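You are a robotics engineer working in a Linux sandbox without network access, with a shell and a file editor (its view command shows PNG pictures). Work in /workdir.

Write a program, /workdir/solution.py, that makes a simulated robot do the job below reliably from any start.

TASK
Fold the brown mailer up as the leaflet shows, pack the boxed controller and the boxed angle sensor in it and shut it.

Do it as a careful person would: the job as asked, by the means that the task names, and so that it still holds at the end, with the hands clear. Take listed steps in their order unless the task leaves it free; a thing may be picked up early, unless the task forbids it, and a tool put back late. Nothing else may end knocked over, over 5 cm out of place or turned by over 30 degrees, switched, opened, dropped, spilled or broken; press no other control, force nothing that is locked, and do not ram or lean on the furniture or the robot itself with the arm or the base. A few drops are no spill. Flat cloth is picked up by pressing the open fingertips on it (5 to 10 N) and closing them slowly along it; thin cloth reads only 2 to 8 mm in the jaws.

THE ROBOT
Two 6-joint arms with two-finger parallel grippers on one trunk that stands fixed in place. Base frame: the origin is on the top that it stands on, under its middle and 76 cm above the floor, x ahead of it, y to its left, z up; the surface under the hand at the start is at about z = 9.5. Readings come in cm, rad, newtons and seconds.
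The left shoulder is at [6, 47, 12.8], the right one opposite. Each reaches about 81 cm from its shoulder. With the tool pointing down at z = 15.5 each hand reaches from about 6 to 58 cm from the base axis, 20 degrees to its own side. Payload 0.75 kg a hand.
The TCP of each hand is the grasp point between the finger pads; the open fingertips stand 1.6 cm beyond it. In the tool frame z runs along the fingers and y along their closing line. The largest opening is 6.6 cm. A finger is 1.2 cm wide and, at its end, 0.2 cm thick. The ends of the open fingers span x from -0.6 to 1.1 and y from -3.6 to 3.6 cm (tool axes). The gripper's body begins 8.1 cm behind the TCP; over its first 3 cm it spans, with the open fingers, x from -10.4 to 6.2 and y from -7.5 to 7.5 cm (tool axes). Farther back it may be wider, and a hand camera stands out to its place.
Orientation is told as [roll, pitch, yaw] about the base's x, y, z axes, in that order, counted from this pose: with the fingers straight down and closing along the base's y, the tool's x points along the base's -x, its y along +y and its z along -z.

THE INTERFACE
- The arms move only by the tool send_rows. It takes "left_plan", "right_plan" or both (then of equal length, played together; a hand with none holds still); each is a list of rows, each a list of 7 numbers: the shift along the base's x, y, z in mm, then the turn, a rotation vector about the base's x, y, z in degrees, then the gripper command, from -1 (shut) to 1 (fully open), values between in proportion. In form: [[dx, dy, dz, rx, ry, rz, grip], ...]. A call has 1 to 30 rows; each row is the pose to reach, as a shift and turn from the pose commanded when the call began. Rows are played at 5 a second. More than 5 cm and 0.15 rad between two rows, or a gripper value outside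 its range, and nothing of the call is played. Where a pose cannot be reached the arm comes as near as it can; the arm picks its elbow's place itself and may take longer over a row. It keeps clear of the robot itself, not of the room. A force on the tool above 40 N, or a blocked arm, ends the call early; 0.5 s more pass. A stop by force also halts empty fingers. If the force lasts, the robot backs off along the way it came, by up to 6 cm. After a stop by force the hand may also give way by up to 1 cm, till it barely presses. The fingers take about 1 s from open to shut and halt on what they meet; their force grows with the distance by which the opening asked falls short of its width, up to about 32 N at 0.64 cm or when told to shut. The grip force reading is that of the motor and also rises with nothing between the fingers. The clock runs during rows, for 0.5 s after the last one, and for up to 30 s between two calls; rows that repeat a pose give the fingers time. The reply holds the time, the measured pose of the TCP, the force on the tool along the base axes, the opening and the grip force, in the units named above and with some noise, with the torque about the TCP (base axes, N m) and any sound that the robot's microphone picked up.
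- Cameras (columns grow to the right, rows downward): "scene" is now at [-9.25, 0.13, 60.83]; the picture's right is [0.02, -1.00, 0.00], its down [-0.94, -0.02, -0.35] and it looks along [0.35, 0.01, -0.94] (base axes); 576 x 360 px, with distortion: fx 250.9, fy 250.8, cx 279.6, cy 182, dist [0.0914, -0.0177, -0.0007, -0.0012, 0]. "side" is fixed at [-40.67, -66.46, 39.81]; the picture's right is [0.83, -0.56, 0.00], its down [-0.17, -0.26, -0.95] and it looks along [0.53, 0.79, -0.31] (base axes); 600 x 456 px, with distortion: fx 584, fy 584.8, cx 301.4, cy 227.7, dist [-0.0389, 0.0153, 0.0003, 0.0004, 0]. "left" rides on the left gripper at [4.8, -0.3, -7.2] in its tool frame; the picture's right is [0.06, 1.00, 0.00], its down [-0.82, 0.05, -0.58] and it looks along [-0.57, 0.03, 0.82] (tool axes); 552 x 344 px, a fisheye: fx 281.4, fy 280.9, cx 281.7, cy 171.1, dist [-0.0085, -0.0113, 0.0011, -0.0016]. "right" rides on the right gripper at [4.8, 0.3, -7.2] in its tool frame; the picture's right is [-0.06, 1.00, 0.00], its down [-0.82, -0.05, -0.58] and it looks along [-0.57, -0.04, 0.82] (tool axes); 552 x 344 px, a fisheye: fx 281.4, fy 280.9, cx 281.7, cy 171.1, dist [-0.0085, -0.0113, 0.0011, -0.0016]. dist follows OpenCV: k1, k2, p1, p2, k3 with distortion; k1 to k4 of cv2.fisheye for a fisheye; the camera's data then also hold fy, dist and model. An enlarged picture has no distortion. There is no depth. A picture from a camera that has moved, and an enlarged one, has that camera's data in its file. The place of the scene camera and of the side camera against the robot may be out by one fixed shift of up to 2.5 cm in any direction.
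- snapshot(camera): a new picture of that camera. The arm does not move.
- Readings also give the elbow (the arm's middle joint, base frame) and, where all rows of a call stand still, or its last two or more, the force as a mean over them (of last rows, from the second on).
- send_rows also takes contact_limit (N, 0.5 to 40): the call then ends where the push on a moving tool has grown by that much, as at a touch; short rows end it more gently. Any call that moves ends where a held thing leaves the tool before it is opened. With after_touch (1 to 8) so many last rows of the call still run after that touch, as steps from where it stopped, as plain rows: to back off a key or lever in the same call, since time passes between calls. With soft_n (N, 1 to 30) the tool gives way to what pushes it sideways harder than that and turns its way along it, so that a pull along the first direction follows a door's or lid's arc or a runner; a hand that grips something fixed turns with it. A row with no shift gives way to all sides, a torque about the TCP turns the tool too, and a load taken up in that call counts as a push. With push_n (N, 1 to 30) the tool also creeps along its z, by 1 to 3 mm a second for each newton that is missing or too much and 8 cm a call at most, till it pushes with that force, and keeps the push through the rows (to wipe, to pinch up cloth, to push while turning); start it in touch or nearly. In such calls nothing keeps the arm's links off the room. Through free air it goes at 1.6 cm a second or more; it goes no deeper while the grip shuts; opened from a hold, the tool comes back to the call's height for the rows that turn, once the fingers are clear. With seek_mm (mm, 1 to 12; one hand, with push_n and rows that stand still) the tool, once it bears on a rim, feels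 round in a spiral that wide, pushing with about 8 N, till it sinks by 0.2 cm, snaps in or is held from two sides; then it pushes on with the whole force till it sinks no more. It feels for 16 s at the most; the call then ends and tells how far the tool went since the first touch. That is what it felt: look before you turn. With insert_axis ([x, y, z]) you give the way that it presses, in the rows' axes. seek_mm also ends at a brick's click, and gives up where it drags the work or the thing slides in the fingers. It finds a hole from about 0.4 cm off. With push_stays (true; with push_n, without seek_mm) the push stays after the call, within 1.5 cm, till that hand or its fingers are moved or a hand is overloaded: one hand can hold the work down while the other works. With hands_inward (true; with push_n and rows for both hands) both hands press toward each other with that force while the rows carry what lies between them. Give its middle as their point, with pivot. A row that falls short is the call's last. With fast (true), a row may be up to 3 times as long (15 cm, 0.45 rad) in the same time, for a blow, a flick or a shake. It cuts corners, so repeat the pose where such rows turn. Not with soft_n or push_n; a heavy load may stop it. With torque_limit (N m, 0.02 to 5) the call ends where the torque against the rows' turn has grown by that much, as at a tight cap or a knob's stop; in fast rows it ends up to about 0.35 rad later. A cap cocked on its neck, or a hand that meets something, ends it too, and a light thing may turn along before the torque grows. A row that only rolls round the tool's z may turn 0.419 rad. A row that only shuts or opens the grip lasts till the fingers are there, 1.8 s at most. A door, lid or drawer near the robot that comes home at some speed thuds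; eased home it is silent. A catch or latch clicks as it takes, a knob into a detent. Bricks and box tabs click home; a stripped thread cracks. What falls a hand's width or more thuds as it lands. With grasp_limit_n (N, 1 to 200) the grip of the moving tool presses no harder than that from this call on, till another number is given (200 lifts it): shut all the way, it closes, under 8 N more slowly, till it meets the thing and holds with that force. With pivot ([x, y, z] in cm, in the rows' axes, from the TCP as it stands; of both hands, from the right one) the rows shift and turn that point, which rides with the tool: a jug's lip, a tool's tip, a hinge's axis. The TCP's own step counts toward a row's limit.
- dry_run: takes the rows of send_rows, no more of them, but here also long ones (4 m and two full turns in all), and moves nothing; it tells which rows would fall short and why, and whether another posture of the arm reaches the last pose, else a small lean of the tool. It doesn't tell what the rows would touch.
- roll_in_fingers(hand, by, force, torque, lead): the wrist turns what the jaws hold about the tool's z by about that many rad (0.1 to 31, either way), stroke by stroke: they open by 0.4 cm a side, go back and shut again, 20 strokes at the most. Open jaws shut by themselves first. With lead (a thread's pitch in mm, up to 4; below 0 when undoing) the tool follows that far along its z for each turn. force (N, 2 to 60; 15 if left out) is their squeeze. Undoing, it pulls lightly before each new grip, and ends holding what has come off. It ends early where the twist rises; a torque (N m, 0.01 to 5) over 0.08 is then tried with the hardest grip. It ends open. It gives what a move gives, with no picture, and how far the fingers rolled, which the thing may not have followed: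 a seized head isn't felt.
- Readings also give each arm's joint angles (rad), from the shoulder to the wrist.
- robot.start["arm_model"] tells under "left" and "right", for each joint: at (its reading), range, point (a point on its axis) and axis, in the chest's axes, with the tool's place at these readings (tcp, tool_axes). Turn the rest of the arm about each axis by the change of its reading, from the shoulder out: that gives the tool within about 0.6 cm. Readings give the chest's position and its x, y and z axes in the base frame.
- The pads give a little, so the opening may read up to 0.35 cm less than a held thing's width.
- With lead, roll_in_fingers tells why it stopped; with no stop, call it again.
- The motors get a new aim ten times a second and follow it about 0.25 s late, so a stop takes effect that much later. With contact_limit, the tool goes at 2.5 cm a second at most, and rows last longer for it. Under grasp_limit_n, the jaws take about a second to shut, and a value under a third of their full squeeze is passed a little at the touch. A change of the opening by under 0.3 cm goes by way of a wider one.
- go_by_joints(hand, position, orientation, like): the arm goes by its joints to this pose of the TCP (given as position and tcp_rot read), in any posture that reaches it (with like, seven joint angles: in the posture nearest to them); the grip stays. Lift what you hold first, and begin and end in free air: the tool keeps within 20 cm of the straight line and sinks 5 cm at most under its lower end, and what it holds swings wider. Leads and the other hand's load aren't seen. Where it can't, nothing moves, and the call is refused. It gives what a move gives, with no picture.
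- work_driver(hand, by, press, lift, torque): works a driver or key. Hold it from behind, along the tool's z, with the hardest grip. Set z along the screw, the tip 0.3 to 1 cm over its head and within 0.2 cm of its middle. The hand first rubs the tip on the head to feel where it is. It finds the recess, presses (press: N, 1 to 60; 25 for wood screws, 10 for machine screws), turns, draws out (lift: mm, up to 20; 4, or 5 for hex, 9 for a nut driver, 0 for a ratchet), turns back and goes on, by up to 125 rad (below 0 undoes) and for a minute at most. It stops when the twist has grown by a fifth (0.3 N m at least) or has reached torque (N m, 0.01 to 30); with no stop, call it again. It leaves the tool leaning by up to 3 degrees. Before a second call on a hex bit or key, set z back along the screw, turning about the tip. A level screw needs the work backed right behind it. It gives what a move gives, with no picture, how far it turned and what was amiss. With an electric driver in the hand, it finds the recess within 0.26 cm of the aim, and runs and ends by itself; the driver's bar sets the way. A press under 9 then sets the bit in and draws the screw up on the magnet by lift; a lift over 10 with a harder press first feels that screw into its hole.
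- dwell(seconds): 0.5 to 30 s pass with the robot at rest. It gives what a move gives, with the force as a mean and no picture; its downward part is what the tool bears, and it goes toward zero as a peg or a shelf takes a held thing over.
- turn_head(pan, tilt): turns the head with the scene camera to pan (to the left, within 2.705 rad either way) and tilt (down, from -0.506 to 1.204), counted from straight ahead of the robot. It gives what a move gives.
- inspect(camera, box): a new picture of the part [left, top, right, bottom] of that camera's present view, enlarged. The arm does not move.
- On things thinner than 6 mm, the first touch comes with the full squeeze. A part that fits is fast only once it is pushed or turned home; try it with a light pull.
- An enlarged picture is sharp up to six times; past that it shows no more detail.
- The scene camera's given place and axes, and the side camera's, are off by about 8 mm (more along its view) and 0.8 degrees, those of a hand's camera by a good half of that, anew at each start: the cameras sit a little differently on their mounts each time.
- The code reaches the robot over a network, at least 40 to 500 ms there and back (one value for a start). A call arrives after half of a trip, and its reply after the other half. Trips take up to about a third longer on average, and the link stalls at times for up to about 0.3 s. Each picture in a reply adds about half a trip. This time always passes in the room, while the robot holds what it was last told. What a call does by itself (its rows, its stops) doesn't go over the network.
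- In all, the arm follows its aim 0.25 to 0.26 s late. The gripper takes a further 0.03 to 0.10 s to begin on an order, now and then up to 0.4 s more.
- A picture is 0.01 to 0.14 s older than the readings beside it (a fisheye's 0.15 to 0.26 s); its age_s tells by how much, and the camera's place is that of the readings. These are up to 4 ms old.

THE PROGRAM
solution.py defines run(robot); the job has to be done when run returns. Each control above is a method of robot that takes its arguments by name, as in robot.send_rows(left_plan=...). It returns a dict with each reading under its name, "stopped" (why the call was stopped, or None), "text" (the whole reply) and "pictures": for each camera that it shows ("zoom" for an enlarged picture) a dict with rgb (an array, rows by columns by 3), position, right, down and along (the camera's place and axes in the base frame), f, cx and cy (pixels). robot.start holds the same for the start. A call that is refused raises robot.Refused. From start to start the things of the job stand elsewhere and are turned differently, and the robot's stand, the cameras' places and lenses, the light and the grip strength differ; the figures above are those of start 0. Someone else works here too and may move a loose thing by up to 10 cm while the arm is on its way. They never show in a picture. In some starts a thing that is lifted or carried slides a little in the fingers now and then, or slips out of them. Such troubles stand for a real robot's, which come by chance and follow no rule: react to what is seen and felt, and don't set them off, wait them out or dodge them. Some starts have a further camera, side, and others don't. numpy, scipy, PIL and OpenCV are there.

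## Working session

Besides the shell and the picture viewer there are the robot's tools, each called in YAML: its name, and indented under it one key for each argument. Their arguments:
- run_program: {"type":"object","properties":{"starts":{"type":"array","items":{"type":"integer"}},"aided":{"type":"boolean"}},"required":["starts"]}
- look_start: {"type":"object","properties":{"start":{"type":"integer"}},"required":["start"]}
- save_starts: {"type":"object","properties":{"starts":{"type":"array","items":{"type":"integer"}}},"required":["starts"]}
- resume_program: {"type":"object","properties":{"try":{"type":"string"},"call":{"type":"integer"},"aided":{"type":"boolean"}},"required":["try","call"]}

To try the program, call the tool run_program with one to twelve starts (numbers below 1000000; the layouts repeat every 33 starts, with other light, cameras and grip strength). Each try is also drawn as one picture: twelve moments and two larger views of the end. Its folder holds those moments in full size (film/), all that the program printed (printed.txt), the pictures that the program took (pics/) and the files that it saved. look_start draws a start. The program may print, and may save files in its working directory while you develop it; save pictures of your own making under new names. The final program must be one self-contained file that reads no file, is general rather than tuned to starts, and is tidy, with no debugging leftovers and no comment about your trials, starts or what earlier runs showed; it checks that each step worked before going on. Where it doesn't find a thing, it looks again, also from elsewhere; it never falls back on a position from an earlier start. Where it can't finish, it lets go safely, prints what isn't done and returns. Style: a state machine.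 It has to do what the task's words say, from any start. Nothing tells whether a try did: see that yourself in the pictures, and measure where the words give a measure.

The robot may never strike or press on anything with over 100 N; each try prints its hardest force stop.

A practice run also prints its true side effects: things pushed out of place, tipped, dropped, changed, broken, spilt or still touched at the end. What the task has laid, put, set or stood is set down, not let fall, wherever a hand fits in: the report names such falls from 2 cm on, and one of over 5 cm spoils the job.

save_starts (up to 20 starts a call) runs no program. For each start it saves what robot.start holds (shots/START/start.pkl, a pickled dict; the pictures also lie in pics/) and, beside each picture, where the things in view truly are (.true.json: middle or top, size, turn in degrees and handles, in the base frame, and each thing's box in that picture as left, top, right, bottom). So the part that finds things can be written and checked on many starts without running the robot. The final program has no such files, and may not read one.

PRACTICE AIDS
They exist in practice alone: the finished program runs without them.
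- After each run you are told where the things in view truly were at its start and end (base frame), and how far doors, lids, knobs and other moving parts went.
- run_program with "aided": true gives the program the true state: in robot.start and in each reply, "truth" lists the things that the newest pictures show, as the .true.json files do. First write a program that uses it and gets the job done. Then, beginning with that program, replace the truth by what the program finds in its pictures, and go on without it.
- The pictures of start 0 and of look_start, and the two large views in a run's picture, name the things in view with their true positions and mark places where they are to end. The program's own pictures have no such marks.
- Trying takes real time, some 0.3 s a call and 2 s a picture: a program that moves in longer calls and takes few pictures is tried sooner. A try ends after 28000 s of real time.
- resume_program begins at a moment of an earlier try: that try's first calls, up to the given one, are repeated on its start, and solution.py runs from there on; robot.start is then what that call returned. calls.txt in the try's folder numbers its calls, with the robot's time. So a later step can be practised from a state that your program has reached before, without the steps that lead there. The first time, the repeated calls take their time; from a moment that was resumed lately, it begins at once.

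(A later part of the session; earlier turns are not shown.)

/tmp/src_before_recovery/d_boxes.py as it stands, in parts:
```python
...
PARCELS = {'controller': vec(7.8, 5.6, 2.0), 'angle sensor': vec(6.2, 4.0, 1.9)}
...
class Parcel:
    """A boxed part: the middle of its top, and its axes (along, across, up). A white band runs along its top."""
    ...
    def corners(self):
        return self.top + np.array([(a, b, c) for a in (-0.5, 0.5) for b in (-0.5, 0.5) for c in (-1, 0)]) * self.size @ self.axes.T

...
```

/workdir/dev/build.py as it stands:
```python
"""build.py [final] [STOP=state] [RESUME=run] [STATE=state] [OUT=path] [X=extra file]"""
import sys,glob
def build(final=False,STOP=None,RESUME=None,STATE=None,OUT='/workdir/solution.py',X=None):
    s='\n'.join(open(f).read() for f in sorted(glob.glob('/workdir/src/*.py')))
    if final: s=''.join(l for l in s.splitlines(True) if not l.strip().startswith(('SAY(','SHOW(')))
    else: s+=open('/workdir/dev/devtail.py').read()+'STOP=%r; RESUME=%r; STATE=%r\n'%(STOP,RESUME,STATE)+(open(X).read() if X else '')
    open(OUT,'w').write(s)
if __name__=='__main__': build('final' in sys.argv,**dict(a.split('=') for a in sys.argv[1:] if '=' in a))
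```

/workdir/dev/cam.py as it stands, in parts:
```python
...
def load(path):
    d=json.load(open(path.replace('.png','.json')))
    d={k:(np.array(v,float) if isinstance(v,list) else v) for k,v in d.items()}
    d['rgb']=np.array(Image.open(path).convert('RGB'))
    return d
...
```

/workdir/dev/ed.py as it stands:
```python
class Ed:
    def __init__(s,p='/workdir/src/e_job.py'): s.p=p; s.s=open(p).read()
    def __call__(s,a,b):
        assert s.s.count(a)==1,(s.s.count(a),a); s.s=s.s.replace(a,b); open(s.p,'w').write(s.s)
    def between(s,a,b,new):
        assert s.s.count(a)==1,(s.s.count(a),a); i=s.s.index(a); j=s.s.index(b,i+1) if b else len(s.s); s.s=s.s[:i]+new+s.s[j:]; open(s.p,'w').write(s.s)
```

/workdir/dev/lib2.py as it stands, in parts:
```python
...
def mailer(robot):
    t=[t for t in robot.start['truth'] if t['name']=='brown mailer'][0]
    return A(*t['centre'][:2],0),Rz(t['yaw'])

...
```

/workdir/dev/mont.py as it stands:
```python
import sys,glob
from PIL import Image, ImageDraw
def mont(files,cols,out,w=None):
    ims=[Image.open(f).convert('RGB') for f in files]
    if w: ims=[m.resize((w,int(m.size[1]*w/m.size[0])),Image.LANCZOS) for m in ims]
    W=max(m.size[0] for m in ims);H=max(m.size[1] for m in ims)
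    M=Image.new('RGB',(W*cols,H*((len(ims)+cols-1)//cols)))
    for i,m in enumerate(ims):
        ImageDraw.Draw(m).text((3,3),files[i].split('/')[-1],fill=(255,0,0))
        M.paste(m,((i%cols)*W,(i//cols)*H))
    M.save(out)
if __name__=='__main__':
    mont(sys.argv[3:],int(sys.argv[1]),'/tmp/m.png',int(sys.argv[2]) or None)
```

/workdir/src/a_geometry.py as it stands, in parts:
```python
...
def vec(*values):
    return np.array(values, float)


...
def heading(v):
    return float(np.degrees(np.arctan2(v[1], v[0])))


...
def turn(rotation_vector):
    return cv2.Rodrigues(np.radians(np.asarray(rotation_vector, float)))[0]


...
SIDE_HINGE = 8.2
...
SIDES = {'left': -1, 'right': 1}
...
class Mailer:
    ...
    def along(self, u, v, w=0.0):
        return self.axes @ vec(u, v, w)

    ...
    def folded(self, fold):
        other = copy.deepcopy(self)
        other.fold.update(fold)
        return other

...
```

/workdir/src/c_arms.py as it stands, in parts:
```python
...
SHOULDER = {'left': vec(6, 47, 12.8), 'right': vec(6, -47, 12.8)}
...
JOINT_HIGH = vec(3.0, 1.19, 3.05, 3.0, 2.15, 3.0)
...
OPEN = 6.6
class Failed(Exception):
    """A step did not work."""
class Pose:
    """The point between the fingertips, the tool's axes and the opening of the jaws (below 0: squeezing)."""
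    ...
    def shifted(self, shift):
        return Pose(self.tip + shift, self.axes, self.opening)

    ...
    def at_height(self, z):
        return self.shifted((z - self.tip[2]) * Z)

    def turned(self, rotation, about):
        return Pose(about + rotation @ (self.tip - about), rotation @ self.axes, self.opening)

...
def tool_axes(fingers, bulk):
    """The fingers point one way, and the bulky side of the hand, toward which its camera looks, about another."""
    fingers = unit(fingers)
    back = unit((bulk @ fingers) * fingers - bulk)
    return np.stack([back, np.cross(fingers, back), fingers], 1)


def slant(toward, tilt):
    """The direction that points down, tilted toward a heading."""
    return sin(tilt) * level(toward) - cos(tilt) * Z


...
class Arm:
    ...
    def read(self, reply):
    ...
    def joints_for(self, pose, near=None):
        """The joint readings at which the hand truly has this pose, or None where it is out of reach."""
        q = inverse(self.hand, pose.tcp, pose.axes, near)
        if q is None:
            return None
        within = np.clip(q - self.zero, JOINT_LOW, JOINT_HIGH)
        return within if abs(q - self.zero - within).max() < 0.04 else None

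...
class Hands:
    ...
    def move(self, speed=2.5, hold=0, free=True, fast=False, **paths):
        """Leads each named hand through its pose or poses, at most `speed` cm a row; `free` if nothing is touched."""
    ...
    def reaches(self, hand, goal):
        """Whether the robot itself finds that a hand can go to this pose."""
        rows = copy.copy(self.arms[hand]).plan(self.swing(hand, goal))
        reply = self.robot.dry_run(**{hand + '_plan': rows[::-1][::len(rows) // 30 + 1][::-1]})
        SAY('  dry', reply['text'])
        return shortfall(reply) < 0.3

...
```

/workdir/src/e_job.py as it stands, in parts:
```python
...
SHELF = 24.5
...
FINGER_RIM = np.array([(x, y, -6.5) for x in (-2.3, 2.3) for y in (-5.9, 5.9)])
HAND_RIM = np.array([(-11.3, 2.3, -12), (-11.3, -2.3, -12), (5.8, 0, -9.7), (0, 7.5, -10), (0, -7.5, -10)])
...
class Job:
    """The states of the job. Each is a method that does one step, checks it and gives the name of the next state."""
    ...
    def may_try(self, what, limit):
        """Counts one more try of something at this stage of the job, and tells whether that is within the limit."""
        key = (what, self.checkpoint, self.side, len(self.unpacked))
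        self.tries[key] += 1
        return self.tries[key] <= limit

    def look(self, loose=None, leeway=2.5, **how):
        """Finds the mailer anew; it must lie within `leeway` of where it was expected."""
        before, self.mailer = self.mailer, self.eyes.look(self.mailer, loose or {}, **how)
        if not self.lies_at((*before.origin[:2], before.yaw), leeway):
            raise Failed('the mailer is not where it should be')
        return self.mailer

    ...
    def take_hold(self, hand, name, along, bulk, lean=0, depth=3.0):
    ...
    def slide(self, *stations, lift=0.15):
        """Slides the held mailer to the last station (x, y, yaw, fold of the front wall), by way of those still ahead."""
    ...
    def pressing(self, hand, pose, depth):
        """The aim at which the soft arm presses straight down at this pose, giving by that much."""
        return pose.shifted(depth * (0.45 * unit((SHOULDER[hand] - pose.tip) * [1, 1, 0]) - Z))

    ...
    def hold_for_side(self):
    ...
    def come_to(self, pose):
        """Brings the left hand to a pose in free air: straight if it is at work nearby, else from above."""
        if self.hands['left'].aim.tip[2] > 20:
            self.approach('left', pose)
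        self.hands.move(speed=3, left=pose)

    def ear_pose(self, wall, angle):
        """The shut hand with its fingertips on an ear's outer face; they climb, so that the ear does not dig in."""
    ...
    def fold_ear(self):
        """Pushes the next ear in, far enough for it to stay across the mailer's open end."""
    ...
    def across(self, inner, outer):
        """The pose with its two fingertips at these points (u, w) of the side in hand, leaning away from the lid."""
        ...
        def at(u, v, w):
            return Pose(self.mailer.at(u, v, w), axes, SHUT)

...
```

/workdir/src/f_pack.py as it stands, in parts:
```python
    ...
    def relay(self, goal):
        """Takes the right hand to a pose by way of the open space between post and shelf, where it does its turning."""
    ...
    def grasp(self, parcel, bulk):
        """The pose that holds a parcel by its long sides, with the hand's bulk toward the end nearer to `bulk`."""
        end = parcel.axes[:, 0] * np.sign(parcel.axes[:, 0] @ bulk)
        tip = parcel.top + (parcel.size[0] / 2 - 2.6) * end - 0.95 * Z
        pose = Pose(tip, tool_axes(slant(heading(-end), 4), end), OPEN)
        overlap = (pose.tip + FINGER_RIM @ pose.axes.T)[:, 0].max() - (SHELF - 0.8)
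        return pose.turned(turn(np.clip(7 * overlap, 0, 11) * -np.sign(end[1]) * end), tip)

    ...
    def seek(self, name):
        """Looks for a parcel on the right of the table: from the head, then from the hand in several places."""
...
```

```bash
cd /workdir && cat > /tmp/e3.py <<'EOF'
import sys; sys.path.insert(0,'dev')
from ed import Ed
e=Ed('src/e_job.py')
e("        self.side = 'left'\n        self.unpacked","        self.side = 'left'\n        self.ears = []\n        self.unpacked")
e.between('    def hold_for_side(self):','    def come_to(self','''    def hold_for_side(self):
        """The right hand takes the mailer and bears it down on the table, so that it does not swivel when pushed."""
        if self.side == 'left':
            self.take_hold('right', 'front wall', 6, 1, -8, 2.5)
            self.slide((9, 16.9, -12, 82))
        else:
            self.take_hold('right', 'left outer wall', -2, -1, 0, 3.3)
            self.slide((10.5, 10.6, 152))
        pose = self.pressing('right', self.hands['right'].aim, 1.1)
        self.hands.move(speed=0.5, free=False, right=pose.turned(turn(self.mailer.along(0, 4 * (self.side == 'right'))), pose.tip))
        SHOW('bear', 'right')
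        self.look({'front wall': 5})
        if self.mailer.fold[f'{self.side} outer wall'] >= 25:
            return 'straighten_back'
        self.ears = ['front', 'back']
        return 'fold_ear'

''')
e.between('    def fold_ear(self):','    def across(self','''    def fold_ear(self):
        """Pushes the next ear in, far enough for it to stay across the mailer's open end."""
        arm, wall = self.hands['left'], self.ears[0]
        name, away = f'{self.side} {wall} ear', self.mailer.along(SIDES[self.side] * 4.5, 0, 2.5)
        rest = min(0, self.mailer.fold[name])
        start = self.ear_pose(wall, rest - 35).shifted(self.mailer.along(0, rest / 40 * (1 if wall == 'front' else -1)))
        self.come_to(start.shifted(away))
        self.hands.move(speed=3, left=start)
        self.hands.move(speed=0.8, free=False, hold=1, left=[self.ear_pose(wall, angle) for angle in np.linspace(rest - 15, 167, 13)])
        SHOW('ear', 'left')
        missed = np.linalg.norm((arm.pose.tip - arm.aim.tip)[:2]) > 0.6
        self.hands.move(speed=1.2, free=False, left=[self.ear_pose(wall, angle) for angle in np.r_[140:59:-20]]
                        + [self.ear_pose(wall, 60).shifted(away)])
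        self.mailer = self.mailer.folded({name: 20 if missed else 82})
        self.look({name: 20, f'{wall} wall': 5}, hands=['left'])
        if (not missed and self.mailer.fold[name] > 62) or not self.may_try('ear', 4):
            self.ears.pop(0)
        return 'fold_ear' if self.ears else 'raise_side'

''')
e("turn(self.mailer.along(0, -8)), self.mailer.at(-SIDE_HINGE, 0)).shifted(2.6 * Z)","turn(self.mailer.along(0, -12)), self.mailer.at(-SIDE_HINGE, 0, 1)).shifted(2.6 * Z)")
EOF
python3 /tmp/e3.py; cat dev/st.py | head -40; ls shots | wc -l; ls shots/10 shots/10/pics; python3 - <<'EOF'
import json,glob
for s in range(33):
    f=glob.glob(f'/workdir/shots/{s}/pics/*scene.true.json')
    T=json.load(open(f[0])); T=T['things'] if isinstance(T,dict) and 'things' in T else T
    d={t['name']:t for t in T}
    print(s,*['%s (%.1f,%.1f) %d'%(k[6],*d[k]['centre'][:2],d[k]['yaw']) for k in('boxed controller','boxed angle sensor') if k in d], *['%s (%.1f,%.1f)'%(k,*d[k]['centre'][:2]) for k in ('black switch box',) if k in d])
print(list(d))
EOF
```

```text
import json,glob,pickle,sys,time
exec(''.join(open(f).read()+'\n' for f in sorted(glob.glob('/workdir/src/*.py'))))
np.set_printoptions(precision=2,suppress=True,linewidth=170); SAY=print; SHOW=lambda *a:0
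def thaw(o):
    if isinstance(o,dict) and '__c' in o:
        x=object.__new__(globals()[o['__c']]); x.__dict__.update(thaw(o['d']))
        if o['__c']=='View':
            y=View(dict(position=x.position,right=x.axes[:,0],down=x.axes[:,1],along=x.axes[:,2],f=1,cx=0,cy=0,rgb=x.rgb)); x.layers=y.layers; x.logs=y.logs; x.cast=y.cast
        return x
    return {k:thaw(v) for k,v in o.items()} if isinstance(o,dict) else type(o)(thaw(v) for v in o) if isinstance(o,(list,tuple)) else o
def getjob(run,call=9999):
    S=pickle.load(open(glob.glob('/workdir/runs/%s*/state.pkl'%run)[0],'rb')); k=min(S,key=lambda k:abs(S[k][1]-call)); state,n,a,arms,e=thaw(S[k])
    class R: start=pickle.load(open('/workdir/shots/0/start.pkl','rb'))
    j=Job(R); j.__dict__.update(a); j.hands.arms.update(arms); j.eyes.__dict__.update(e); print(state,n); return j
def getlook(run,n): return thaw(pickle.load(open(glob.glob('/workdir/runs/%s*/looks/%s.pkl'%(run,n if isinstance(n,str) else '%03d'%n))[0],'rb')))
33
shots/10:
pics
start.pkl

shots/10/pics:
000_left.json
000_left.png
000_left.true.json
000_right.json
000_right.png
000_right.true.json
000_scene.json
000_scene.png
000_scene.true.json
000_side.json
000_side.png
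000_side.true.json
0 c (14.7,-19.6) -27 a (10.7,-27.3) -27 black switch box (28.8,-21.0)
1 c (19.4,-23.3) -79 a (10.9,-24.9) -79 black switch box (28.8,-21.0)
2 c (10.2,-19.0) -100 a (1.6,-17.6) -100 black switch box (28.8,-21.0)
3 c (8.9,-21.3) 60 a (16.4,-25.6) 60 black switch box (28.8,-21.0)
4 c (11.9,-23.2) -137 a (5.9,-16.8) -137 black switch box (28.8,-21.0)
5 c (8.8,-22.1) 173 a (9.8,-13.5) 173
6 c (19.2,-19.4) -35 a (14.2,-26.6) -35 black switch box (28.8,-21.0)
7 c (13.5,-15.0) -80 a (4.9,-16.4) -80 black switch box (28.8,-21.0)
8 c (11.3,-20.4) 13 a (13.2,-28.9) 13 black switch box (28.8,-21.0)
9 c (17.9,-17.1) -106 a (9.5,-14.8) -106 black switch box (28.8,-21.0)
10 c (12.2,-30.9) -172 a (11.0,-22.2) -172
11 c (13.6,-16.5) -96 a (5.0,-15.5) -96
12 c (0.8,-16.8) 58 a (8.1,-21.4) 58
13 c (1.1,-24.3) 152 a (5.2,-16.6) 152
14 c (15.9,-22.3) -25 a (12.2,-30.2) -25 black switch box (28.8,-21.0)
15 c (9.8,-17.3) 30 a (14.2,-24.8) 30 black switch box (23.8,-16.0)
16 c (17.2,-18.3) -99 a (8.6,-16.9) -99 black switch box (28.8,-21.0)
17 c (14.2,-20.7) -61 a (6.5,-24.8) -61
18 c (8.6,-22.5) -96 a (-0.1,-21.6) -96 black switch box (28.8,-21.0)
19 c (2.6,-15.7) -12 a (0.8,-24.2) -12
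20 c (16.5,-8.5) 11 a (18.2,-17.0) 11
21 c (15.9,-24.1) -155 a (12.2,-16.2) -155 black switch box (28.8,-21.0)
22 c (12.8,-26.4) -146 a (7.9,-19.2) -146 black switch box (28.8,-21.0)
23 c (3.7,-20.8) 122 a (11.1,-16.3) 122 black switch box (28.8,-21.0)
24 c (14.3,-19.5) 169 a (15.9,-10.9) 169 black switch box (28.8,-11.0)
25 c (13.7,-15.7) -95 a (5.0,-14.9) -95
26 c (1.9,-17.8) 102 a (10.4,-15.9) 102 black switch box (28.8,-21.0)
27 c (5.5,-17.4) -10 a (3.9,-25.9) -10
28 c (14.8,-25.4) -134 a (8.5,-19.3) -134 black switch box (28.8,-21.0)
29 c (6.4,-22.6) 100 a (14.9,-21.1) 100 black switch box (28.8,-21.0)
30 c (13.4,-19.7) -93 a (4.7,-19.3) -93 black switch box (28.8,-21.0)
31 c (10.6,-26.7) 134 a (16.8,-20.6) 134 black switch box (28.8,-21.0)
32 c (3.8,-26.1) -178 a (3.5,-17.4) -178
['brown mailer', 'boxed controller', 'brown mailer inside', 'boxed angle sensor', 'white motor wire', 'yellow motor wire', 'black sensor wire', 'white sensor cable', 'motor rig', 'black crocodile clip', 'wire-frame motor driver', 'black test lead', 'yellow pointer', 'long rod', 'tyre dial']
```

```bash
cd /workdir && awk '/STATE pick/{c++} c>=1{n++; print; if(n>14) exit}' runs/068_start10/log.txt | cut -c1-230; python3 dev/mont.py 2 560 shots/10/pics/000_scene.png shots/9/pics/000_scene.png
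```

```text
497 #238 STATE pick
497 #239   parcel controller [ 12.64 -30.61   2.4 ] -172.0 0.63
497 #239   room [np.float64(3.89182356677855), np.float64(0.26264600151075257)]
506 #243   parcel controller [ 12.51 -30.95   2.4 ] -171.0 0.54
509 #244 TEXT ["right hand out of reach, approached as far as the arm can: row 6 (row 6: the arm would meet the robot's body; short by 1.9 cm and 0.0 rad)"]
509 #244 FAILED pick an arm fell short of its aim
509 #244 STATE recover
522 #254   look 217 0.99 at [12.69 12.14  0.1 ] yaw 19.9 err [ 0.09 -0.06  0.  ] 0.9 tilt 0 FW 85 BW 86 LFE 90 LBE 90 LOW 89 LWT 90 LIW 90 RFE 90 RBE 90 ROW 90 RWT 90/95 RIW 90
522 #254 STATE turn_to_pack
522 #254 STATE take_stock
522 #254 STATE pick
522 #255   parcel controller [ 12.64 -30.61   2.4 ] -172.0 0.63
522 #255   room [np.float64(3.89182356677855), np.float64(0.26264600151075257)]
532 #259   parcel controller [ 12.46 -30.96   2.4 ] -171.0 0.56
535 #260 TEXT ["right hand out of reach, approached as far as the arm can: row 6 (row 6: the arm would meet the robot's body; short by 1.0 cm and 0.0 rad)"]
```

View /tmp/m.png

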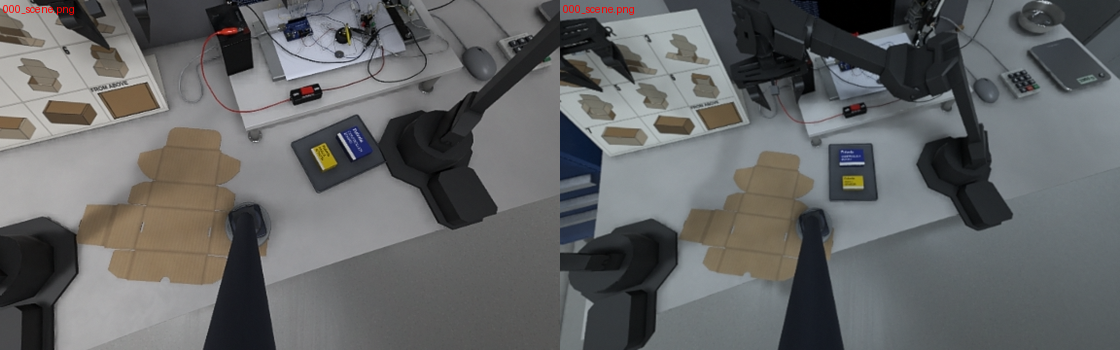

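```bash
cd /workdir && cat > /tmp/e4.py <<'EOF'
import sys; sys.path.insert(0,'dev')
from ed import Ed
e=Ed('src/f_pack.py')
e.between('    def grasp(self, parcel, bulk):','    def seek(self, name):','''    def grasp(self, parcel, bulk, lean=0):
        """The pose that holds a parcel by its long sides, with the hand's bulk toward the end nearer to `bulk`."""
        end = parcel.axes[:, 0] * np.sign(parcel.axes[:, 0] @ bulk)
        tip = parcel.top + (parcel.size[0] / 2 - 2.6) * end - 0.95 * Z
        pose = Pose(tip, tool_axes(slant(heading(-end), 4), end), OPEN)
        overlap = (pose.tip + FINGER_RIM @ pose.axes.T)[:, 0].max() - (SHELF[1] - 0.8)
        return pose.turned(turn((np.clip(7 * overlap, 0, 11) * -np.sign(end[1]) or lean) * end), tip)

    def room(self, parcel, pose):
        """How far the right hand keeps from things on the shelf, the post, its own base and its roll's limit."""
        joints = self.hands['right'].joints_for(pose)
        if joints is None:
            return -np.inf
        rim, shelf = (pose.tip + HAND_RIM @ pose.axes.T)[:, :2], np.clip(parcel.corners[:, 0].max() + 4, *SHELF)
        return min(shelf + 2 - rim[:, 0].max(), np.linalg.norm(rim, axis=1).min() - 3.8,
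                   np.linalg.norm(rim - SHOULDER['right'][:2], axis=1).min() - 6.5, 40 * (JOINT_HIGH[5] - 0.04 - abs(joints[5])))

    def hover(self, parcel):
        """Brings the right hand over a parcel, turned the roomiest way in which it can come down, and tells that way."""
        ways = [(sign * parcel.axes[:, 0], lean) for sign in (1, -1) for lean in (0, 8, -8)]
        rooms = [self.room(parcel, self.grasp(parcel, *way)) - abs(way[1]) / 3 for way in ways]
        SAY('  room', np.array(rooms))
        for bulk, lean in (ways[i] for i in np.argsort(rooms)[::-1] if rooms[i] > -5):
            grip = self.grasp(parcel, bulk, lean)
            self.relay(grip.shifted(-4 * bulk).at_height(12.5 if parcel.top[0] > 12 else 9))
            if self.hands.reaches('right', grip.shifted(-0.3 * Z)):
                return bulk, lean
        raise Failed(f'the boxed {parcel.name} lies where the hand cannot get at it')

''')
e.between("        bulk = max((parcel.axes[:, 0]","        seen = find_parcel","        way = self.hover(parcel)\n")
e("grip = self.grasp(seen, bulk)","grip = self.grasp(seen, *way)")
e=Ed('src/e_job.py')
e("SHELF = 24.5","SHELF = (19.5, 24.5)")
EOF
python3 /tmp/e4.py; cat > /tmp/ev.py <<'EOF'
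exec(open('/workdir/dev/st.py').read())
class R: start=pickle.load(open('/workdir/shots/0/start.pkl','rb'))
j=Job(R)
for s in range(33):
    T=json.load(open(glob.glob(f'/workdir/shots/{s}/pics/*scene.true.json')[0])); T=T['things'] if isinstance(T,dict) and 'things' in T else T
    d={t['name']:t for t in T}; o='%2d'%s
    for n in PARCELS:
        t=d['boxed '+n]; p=Parcel(n,vec(*t['centre'][:2],2.4),turn(t['yaw']*Z))
        ways=[(sign*p.axes[:,0],lean) for sign in(1,-1) for lean in(0,8,-8)]
        r=[j.room(p,j.grasp(p,*w))-abs(w[1])/3 for w in ways]; i=int(np.argmax(r)); g=j.grasp(p,*ways[i])
        rim=g.tip+HAND_RIM@g.axes.T; fr=g.tip+FINGER_RIM@g.axes.T
        o+=' | %5.1f %5.1f bulk %4.0f lean %2d hx %4.1f fx %4.1f post %4.1f'%(r[0],r[3],heading(ways[i][0]),ways[i][1],rim[:,0].max(),fr[:,0].max(),np.linalg.norm(rim[:,:2],axis=1).min())
    print(o,'*'*(s in(5,10,12,13,15,19,27)))
EOF
python3 /tmp/ev.py
```

```text
 0 |  -2.2   7.4 bulk  153 lean  0 hx 18.1 fx 17.9 post 12.1 |  -1.5   6.7 bulk  153 lean  0 hx 14.8 fx 14.6 post 19.5 
 1 |   1.4   2.1 bulk  101 lean  0 hx 24.4 fx 23.9 post 16.7 |   3.0   3.5 bulk  101 lean  0 hx 18.0 fx 16.9 post 14.4 
 2 |  -inf   3.6 bulk   80 lean  0 hx 17.9 fx 16.7 post 11.6 |   7.7   1.2 bulk -100 lean  0 hx  8.8 fx  7.6 post 13.3 
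 3 |   3.9   6.6 bulk -120 lean  0 hx 14.4 fx 14.3 post 19.3 |   1.0  -inf bulk -120 lean  8 hx 21.0 fx 21.3 post 23.7 
 4 |   6.7  -0.6 bulk -137 lean  0 hx 15.6 fx 16.3 post 19.8 |   8.3   4.8 bulk -137 lean  0 hx 10.1 fx 10.9 post 12.1 
 5 |   8.9  -0.9 bulk  173 lean  0 hx 12.6 fx 10.1 post 16.4 |   6.2  -1.1 bulk  173 lean  0 hx 14.4 fx 11.9 post 10.0 *
 6 |  -3.8   4.2 bulk  145 lean  0 hx 22.3 fx 23.0 post 13.7 |  -2.0   5.9 bulk  145 lean  0 hx 18.0 fx 18.7 post 18.2 
 7 |   1.7   2.4 bulk  100 lean  0 hx 20.5 fx 19.4 post  9.2 |  -0.8   0.6 bulk  -80 lean -8 hx 13.8 fx 12.1 post 12.8 
 8 |  -3.2   6.7 bulk -167 lean  0 hx 15.0 fx 13.2 post 15.6 |  -3.3   5.0 bulk -167 lean  0 hx 17.7 fx 15.8 post 24.2 
 9 |  -1.6   2.0 bulk   74 lean  0 hx 24.5 fx 23.9 post 16.3 |   0.6   4.5 bulk   74 lean  0 hx 17.0 fx 16.1 post 11.0 
10 |   3.4  -3.3 bulk -172 lean  0 hx 16.0 fx 13.6 post 25.5 |   5.9  -2.3 bulk -172 lean  0 hx 15.6 fx 13.1 post 17.3 *
11 |  -0.6   1.5 bulk   84 lean  0 hx 21.3 fx 19.9 post 13.0 |  -1.0   1.1 bulk  -96 lean  8 hx 10.9 fx 10.0 post 11.5 
12 |   3.5  10.1 bulk -122 lean  0 hx  6.1 fx  6.1 post 13.9 |   4.8   7.4 bulk -122 lean  0 hx 13.8 fx 13.8 post 18.5 *
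13 |  13.2   7.5 bulk  152 lean  0 hx  4.5 fx  4.3 post 17.0 |   6.1   4.1 bulk  152 lean  0 hx  9.3 fx  9.2 post  9.9 *
14 |  -2.5   7.1 bulk  155 lean  0 hx 19.4 fx 18.9 post 15.3 |  -2.7   4.2 bulk  155 lean  0 hx 16.4 fx 15.9 post 22.9 
15 |  -1.1   8.4 bulk -150 lean  0 hx 13.1 fx 13.2 post 12.6 |  -2.4   5.7 bulk -150 lean  0 hx 18.2 fx 18.3 post 21.1 *
16 |   2.2   1.6 bulk  -99 lean  0 hx 24.3 fx 23.1 post 21.3 |  -inf   5.3 bulk   81 lean  0 hx 16.2 fx 14.9 post  9.3 
17 |   1.8   4.7 bulk  119 lean  0 hx 19.8 fx 19.6 post 11.6 |   4.6   9.0 bulk  119 lean  0 hx 12.5 fx 12.3 post 12.9 
18 |  -inf   5.2 bulk   84 lean  0 hx 16.3 fx 14.9 post 11.8 |   7.1   5.1 bulk  -96 lean  0 hx  7.2 fx  5.9 post 17.0 
19 |   5.3   4.4 bulk  -12 lean  0 hx 16.2 fx  7.8 post 10.7 |   7.9  11.1 bulk  168 lean  0 hx  5.3 fx  3.3 post 16.7 *
20 |  -3.6   5.5 bulk -169 lean  0 hx 20.2 fx 18.2 post  9.3 |  -4.5   3.8 bulk -169 lean  0 hx 22.7 fx 20.6 post 18.0 
21 |   7.1  -2.5 bulk -155 lean  0 hx 19.4 fx 18.9 post 21.2 |   5.5  -2.7 bulk -155 lean  0 hx 16.4 fx 15.9 post 12.7 
22 |   5.1  -1.6 bulk -146 lean  0 hx 16.0 fx 16.5 post 22.4 |   9.8   1.9 bulk -146 lean  0 hx 11.7 fx 12.3 post 13.9 
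23 |   4.5   7.4 bulk  -58 lean  0 hx 12.8 fx 10.8 post 17.6 |   3.5   1.8 bulk  122 lean  0 hx 16.8 fx 16.8 post  7.3 
24 |   6.6  -3.2 bulk  169 lean  0 hx 18.0 fx 16.0 post 14.8 |   3.6  -3.4 bulk  169 lean  0 hx 20.4 fx 18.3 post  7.4 
25 |   0.0   1.5 bulk   85 lean  0 hx 21.3 fx 19.9 post 12.8 |  -1.6   0.6 bulk  -95 lean  8 hx 10.9 fx 10.0 post 10.9 
26 |   0.6  -inf bulk  -78 lean -8 hx 10.9 fx  9.3 post 14.0 |   3.0   3.5 bulk  -78 lean  0 hx 18.0 fx 16.8 post 14.8 
27 |   2.4   7.0 bulk  170 lean  0 hx  9.3 fx  7.1 post 10.8 |   4.8   8.2 bulk  170 lean  0 hx  8.4 fx  6.2 post 18.7 *
28 |   3.9  -0.2 bulk -134 lean  0 hx 18.8 fx 19.4 post 23.1 |   8.4   2.6 bulk -134 lean  0 hx 13.1 fx 13.7 post 15.1 
29 |   6.2   2.1 bulk  100 lean  0 hx 13.4 fx 12.3 post 10.0 |   1.3   0.9 bulk  100 lean  0 hx 22.1 fx 20.9 post 13.8 
30 |   1.6   1.4 bulk  -93 lean  0 hx 20.8 fx 19.3 post 20.9 |  -1.6   3.5 bulk  -93 lean  8 hx 10.7 fx  9.7 post 15.0 
31 |   6.9  -0.1 bulk  134 lean  0 hx 14.6 fx 15.2 post 15.7 |   5.0  -0.8 bulk  134 lean  0 hx 21.4 fx 22.0 post 13.9 
32 |   7.4   4.2 bulk -178 lean  0 hx  7.6 fx  4.5 post 18.7 |   6.4   5.3 bulk -178 lean  0 hx  8.1 fx  5.0 post 10.2 
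```

```bash
cd /workdir && cat > /tmp/e5.py <<'EOF'
import sys; sys.path.insert(0,'dev')
from ed import Ed
e=Ed('src/f_pack.py')
e("rooms = [self.room(parcel, self.grasp(parcel, *way)) - abs(way[1]) / 3 for way in ways]","rooms = [2.5 * np.tanh(self.room(parcel, self.grasp(parcel, *way)) / 2.5) - abs(way[1]) / 3 for way in ways]")
e("""        for bulk, lean in (ways[i] for i in np.argsort(rooms)[::-1] if rooms[i] > -5):
            grip = self.grasp(parcel, bulk, lean)
""","""        for bulk, lean in (ways[i] for i in np.argsort(rooms)[::-1]):
            grip = self.grasp(parcel, bulk, lean)
            if self.room(parcel, grip) < -1.5:
                continue
""")
EOF
python3 /tmp/e5.py; python3 dev/build.py; python3 -m pyflakes solution.py 2>/dev/null | head
```

```text
(no output)
```

run_program:
  starts: [0,7,9,10,12,13,14,15,16,17,19,26]
  aided: true

```text
start 0: the program ran to its end; ended at 744 s after 352 calls; force stops 0; side effects: none; picture: runs/071_start0/film.png
truly, at the start (base frame, cm): brown mailer middle [3.8, 15.0, 0.1], turned -104.0 degrees; boxed controller middle [14.7, -19.6, 1.4], turned -27.0 degrees; brown mailer inside top [4.2, 14.9, 0.3], turned -104.0 degrees; boxed angle sensor middle [10.7, -27.3, 1.4], turned -27.0 degrees; red crocodile clip middle [40.9, -7.8, 20.3], turned -85.0 degrees; red motor switch middle [28.8, -21.0, 11.8], turned to 12.0 degrees (shut -12.0, open 12.0); black switch box middle [28.8, -21.0, 10.5], turned -90.0 degrees; red battery lead middle [34.3, -5.0, 12.0]; black battery lead middle [40.1, -22.7, 13.5]; lead battery middle [44.3, -8.1, 14.9], turned -85.0 degrees; loose-ended white wire middle [40.4, -27.4, 12.0]; grey usb plug middle [47.6, -19.5, 11.7], turned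 75.0 degrees; thin red wire middle [42.2, -27.9, 11.8]; blue controller board middle [46.9, -24.5, 14.4], turned 57.0 degrees; yellow lamp wire middle [49.4, -21.8, 13.5]; long blue wire middle [43.6, -30.7, 12.2]
truly, at the end (base frame, cm): brown mailer middle [13.3, 15.8, 0.1], turned 169.0 degrees; boxed controller middle [10.4, 15.8, 1.3], turned -98.0 degrees; brown mailer inside top [13.2, 15.4, 0.3], turned 169.0 degrees; boxed angle sensor middle [16.4, 14.7, 1.2], turned -102.0 degrees; red motor switch middle [28.8, -21.0, 11.8], turned to 12.0 degrees (shut -12.0, open 12.0); black switch box middle [28.8, -21.0, 10.5], turned -90.0 degrees; grey spares tray middle [12.8, -23.3, 0.5], turned -27.0 degrees; brown mailer front wall middle [14.3, 20.9, 3.2], turned to 84.6 degrees (shut 90.0, open 0.0); brown mailer tuck flap middle [14.2, 20.4, 3.3], turned to 89.0 degrees (shut 90.0, open 0.0); brown mailer lid middle [13.3, 15.8, 6.2], turned to 90.4 degrees (shut 90.0, open 0.0); brown mailer left wall top middle [21.1, 14.3, 6.4], turned to 85.5 degrees (shut 90.0, open 0.0); red battery lead middle [34.3, -5.0, 12.0]; brown mailer left front ear middle [21.7, 17.3, 3.3], turned to 89.4 degrees (shut 90.0, open 0.0); brown mailer right wall top middle [5.5, 17.4, 6.4], turned to 94.6 degrees (shut 90.0, open 0.0); brown mailer left lid wing middle [20.3, 14.4, 4.0], turned to 93.6 degrees (shut 90.0, open 0.0); red supply lead middle [30.0, -35.0, 10.1]
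truly, parts that move: red motor switch turns from -12 (shut) to 12 (open) degrees: 12 at the start, 12 to 12 on the way, 12 at the end; yellow pointer turns from 0 (shut) to 140 (open) degrees: 97 at the start, 97 to 97 on the way, 97 at the end; brown mailer left back ear turns from 90 (shut) to 0 (open) degrees: 0 at the start, -47.1 to 158.7 on the way, 89.4 at the end; brown mailer left inner wall turns from 90 (shut) to 0 (open) degrees: -0 at the start, -0 to 99.5 on the way, 93.9 at the end; brown mailer left lid wing turns from 90 (shut) to 0 (open) degrees: 0 at the start, 0 to 172 on the way, 93.6 at the end; brown mailer left wall top turns from 90 (shut) to 0 (open) degrees: -0 at the start, -0.5 to 97.7 on the way, 85.5 at the end; brown mailer left outer wall turns from 90 (shut) to 0 (open) degrees: -0 at the start, -0.1 to 91.6 on the way, 89.6 at the end; brown mailer back wall turns from 90 (shut) to 0 (open) degrees: -0 at the start, -0 to 156.7 on the way, 91.2 at the end

start 7: the program ran to its end; ended at 760 s after 387 calls; force stops 0; side effects: none; picture: runs/071_start7/film.png
truly, at the start (base frame, cm): brown mailer middle [10.7, 18.4, 0.1], turned -105.0 degrees; boxed controller middle [13.5, -15.0, 1.4], turned -80.0 degrees; brown mailer inside top [11.1, 18.3, 0.3], turned -105.0 degrees; boxed angle sensor middle [4.9, -16.4, 1.4], turned -80.0 degrees; red battery lead middle [34.3, -5.0, 12.0]; red crocodile clip middle [40.9, -7.8, 20.3], turned -85.0 degrees; lead battery middle [44.3, -8.1, 14.9], turned -85.0 degrees; brown mailer right lid wing middle [23.6, 5.1, 0.1], turned to 0.0 degrees (shut 90.0, open 0.0); red motor switch middle [28.8, -21.0, 11.8], turned to 12.0 degrees (shut -12.0, open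 12.0); black switch box middle [28.8, -21.0, 10.5], turned -90.0 degrees; mailer leaflet middle [50.5, 32.7, 13.3], turned -89.0 degrees; brown mailer tuck flap middle [33.3, 12.4, 0.1], turned to -0.0 degrees (shut 90.0, open 0.0); brown mailer right back ear middle [15.7, 6.7, 0.1], turned to 0.0 degrees (shut 90.0, open 0.0); brown mailer lid middle [26.1, 14.3, 0.1], turned to -0.0 degrees (shut 90.0, open 0.0); grey usb cable middle [49.0, -1.1, 4.1]; black battery lead middle [40.1, -22.7, 13.5]
truly, at the end (base frame, cm): brown mailer middle [14.3, 15.8, 0.1], turned 168.0 degrees; boxed controller middle [11.1, 16.0, 1.3], turned -97.0 degrees; brown mailer inside top [14.2, 15.4, 0.3], turned 168.0 degrees; boxed angle sensor middle [17.2, 14.8, 1.2], turned -102.0 degrees; red motor switch middle [28.8, -21.0, 11.8], turned to 12.0 degrees (shut -12.0, open 12.0); black switch box middle [28.8, -21.0, 10.5], turned -90.0 degrees; grey spares tray middle [9.4, -15.7, 0.5], turned -80.0 degrees; brown mailer front wall middle [15.4, 20.9, 3.2], turned to 84.2 degrees (shut 90.0, open 0.0); brown mailer tuck flap middle [15.3, 20.4, 3.1], turned to 88.1 degrees (shut 90.0, open 0.0); brown mailer lid middle [14.3, 15.8, 6.2], turned to 91.4 degrees (shut 90.0, open 0.0); brown mailer left wall top middle [22.1, 14.1, 6.4], turned to 88.4 degrees (shut 90.0, open 0.0); red battery lead middle [34.3, -5.0, 12.0]; brown mailer left front ear middle [22.7, 17.1, 3.3], turned to 89.4 degrees (shut 90.0, open 0.0); brown mailer right wall top middle [6.5, 17.5, 6.4], turned to 91.8 degrees (shut 90.0, open 0.0); red supply lead middle [30.0, -35.0, 10.1]; brown mailer left lid wing middle [21.2, 14.2, 3.9], turned to 93.5 degrees (shut 90.0, open 0.0)
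truly, parts that move: brown mailer right lid wing turns from 90 (shut) to 0 (open) degrees: 0 at the start, 0 to 172 on the way, 93.5 at the end; red motor switch turns from -12 (shut) to 12 (open) degrees: 12 at the start, 12 to 12 on the way, 12 at the end; brown mailer tuck flap turns from 90 (shut) to 0 (open) degrees: -0 at the start, -1.8 to 115.3 on the way, 88.1 at the end; brown mailer right back ear turns from 90 (shut) to 0 (open) degrees: 0 at the start, -57.1 to 155.8 on the way, 89.4 at the end; brown mailer lid turns from 90 (shut) to 0 (open) degrees: -0 at the start, -2.2 to 91.4 on the way, 91.4 at the end; brown mailer right wall top turns from 90 (shut) to 0 (open) degrees: -0 at the start, -1.6 to 96.8 on the way, 91.8 at the end; brown mailer right inner wall turns from 90 (shut) to 0 (open) degrees: -0 at the start, -1.5 to 109.9 on the way, 87.6 at the end; brown mailer right outer wall turns from 90 (shut) to 0 (open) degrees: -0 at the start, -6.5 to 90.4 on the way, 89.6 at the end
pick: the right hand has not got the boxed angle sensor

start 9: the program ran to its end; ended at 955 s after 459 calls; force stops 3, the hardest at 53 N; side effects: none; picture: runs/071_start9/film.png
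truly, at the start (base frame, cm): brown mailer middle [3.3, 15.7, 0.1], turned -115.0 degrees; boxed controller middle [17.9, -17.1, 1.4], turned -106.0 degrees; brown mailer inside top [3.7, 15.5, 0.3], turned -115.0 degrees; boxed angle sensor middle [9.5, -14.8, 1.4], turned -106.0 degrees; red battery lead middle [34.3, -5.0, 12.0]; red crocodile clip middle [40.9, -7.8, 20.3], turned -85.0 degrees; lead battery middle [44.3, -8.1, 14.9], turned -85.0 degrees; mailer leaflet middle [50.1, 33.6, 13.3], turned -88.0 degrees; brown mailer tuck flap middle [24.5, 5.8, 0.1], turned to -0.0 degrees (shut 90.0, open 0.0); red motor switch middle [28.8, -21.0, 11.8], turned to 12.0 degrees (shut -12.0, open 12.0); black switch box middle [28.8, -21.0, 10.5], turned -90.0 degrees; black battery lead middle [40.1, -22.7, 13.5]; brown mailer lid middle [17.7, 8.9, 0.1], turned to -0.0 degrees (shut 90.0, open 0.0); grey usb cable middle [49.0, -1.1, 4.1]; brown mailer right lid wing middle [13.7, 0.3, 0.1], turned to 0.0 degrees (shut 90.0, open 0.0); grey usb plug middle [47.6, -19.5, 11.7], turned 75.0 degrees
truly, at the end (base frame, cm): brown mailer middle [13.2, 15.4, 0.1], turned 169.0 degrees; boxed controller middle [9.8, 15.4, 1.3], turned -99.0 degrees; brown mailer inside top [13.1, 15.0, 0.3], turned 169.0 degrees; boxed angle sensor middle [16.0, 14.2, 1.2], turned -101.0 degrees; red motor switch middle [28.8, -21.0, 11.8], turned to 12.0 degrees (shut -12.0, open 12.0); black switch box middle [28.8, -21.0, 10.5], turned -90.0 degrees; grey spares tray middle [13.9, -16.0, 0.5], turned -106.0 degrees; brown mailer front wall middle [14.2, 20.6, 3.2], turned to 83.3 degrees (shut 90.0, open 0.0); brown mailer tuck flap middle [14.1, 20.0, 3.1], turned to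 88.0 degrees (shut 90.0, open 0.0); brown mailer lid middle [13.2, 15.4, 6.2], turned to 91.4 degrees (shut 90.0, open 0.0); red battery lead middle [34.3, -5.0, 12.0]; brown mailer left wall top middle [20.9, 13.9, 6.4], turned to 87.0 degrees (shut 90.0, open 0.0); brown mailer left front ear middle [21.5, 16.9, 3.3], turned to 89.4 degrees (shut 90.0, open 0.0); brown mailer right wall top middle [5.4, 17.0, 6.4], turned to 87.8 degrees (shut 90.0, open 0.0); red supply lead middle [30.0, -35.0, 10.1]; brown mailer right front ear middle [6.0, 20.1, 3.3], turned to 89.4 degrees (shut 90.0, open 0.0)
truly, parts that move: brown mailer tuck flap turns from 90 (shut) to 0 (open) degrees: -0 at the start, -3.7 to 114 on the way, 88 at the end; red motor switch turns from -12 (shut) to 12 (open) degrees: 12 at the start, 12 to 12 on the way, 12 at the end; brown mailer lid turns from 90 (shut) to 0 (open) degrees: -0 at the start, -2.5 to 91.4 on the way, 91.4 at the end; brown mailer right lid wing turns from 90 (shut) to 0 (open) degrees: 0 at the start, 0 to 172 on the way, 91.7 at the end; brown mailer right back ear turns from 90 (shut) to 0 (open) degrees: 0 at the start, -54.8 to 172 on the way, 89.4 at the end; brown mailer back wall turns from 90 (shut) to 0 (open) degrees: -0 at the start, -0.1 to 158.9 on the way, 91.2 at the end; brown mailer left inner wall turns from 90 (shut) to 0 (open) degrees: -0 at the start, -0 to 108.8 on the way, 92.3 at the end; brown mailer left wall top turns from 90 (shut) to 0 (open) degrees: -0 at the start, -0.5 to 97.9 on the way, 87 at the end
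roll_side: the move was stopped: stopped in row 9 (left hand): the force on the tool passed its limit at 44 N (the readings are from after the stop); the commanded pose is now the measured one
roll_side: the move was stopped: stopped in row 9 (left hand): the force on the tool passed its limit at 53 N (the readings are from after the stop); the commanded pose is now the measured one
roll_side: the move was stopped: stopped in row 9 (left hand): the force on the tool passed its limit at 47 N (the readings are from after the stop); the commanded pose is now the measured one
press_lid: the lid does not stay shut

start 10: the program ran to its end; ended at 852 s after 416 calls; force stops 0; side effects: none; picture: runs/071_start10/film.png
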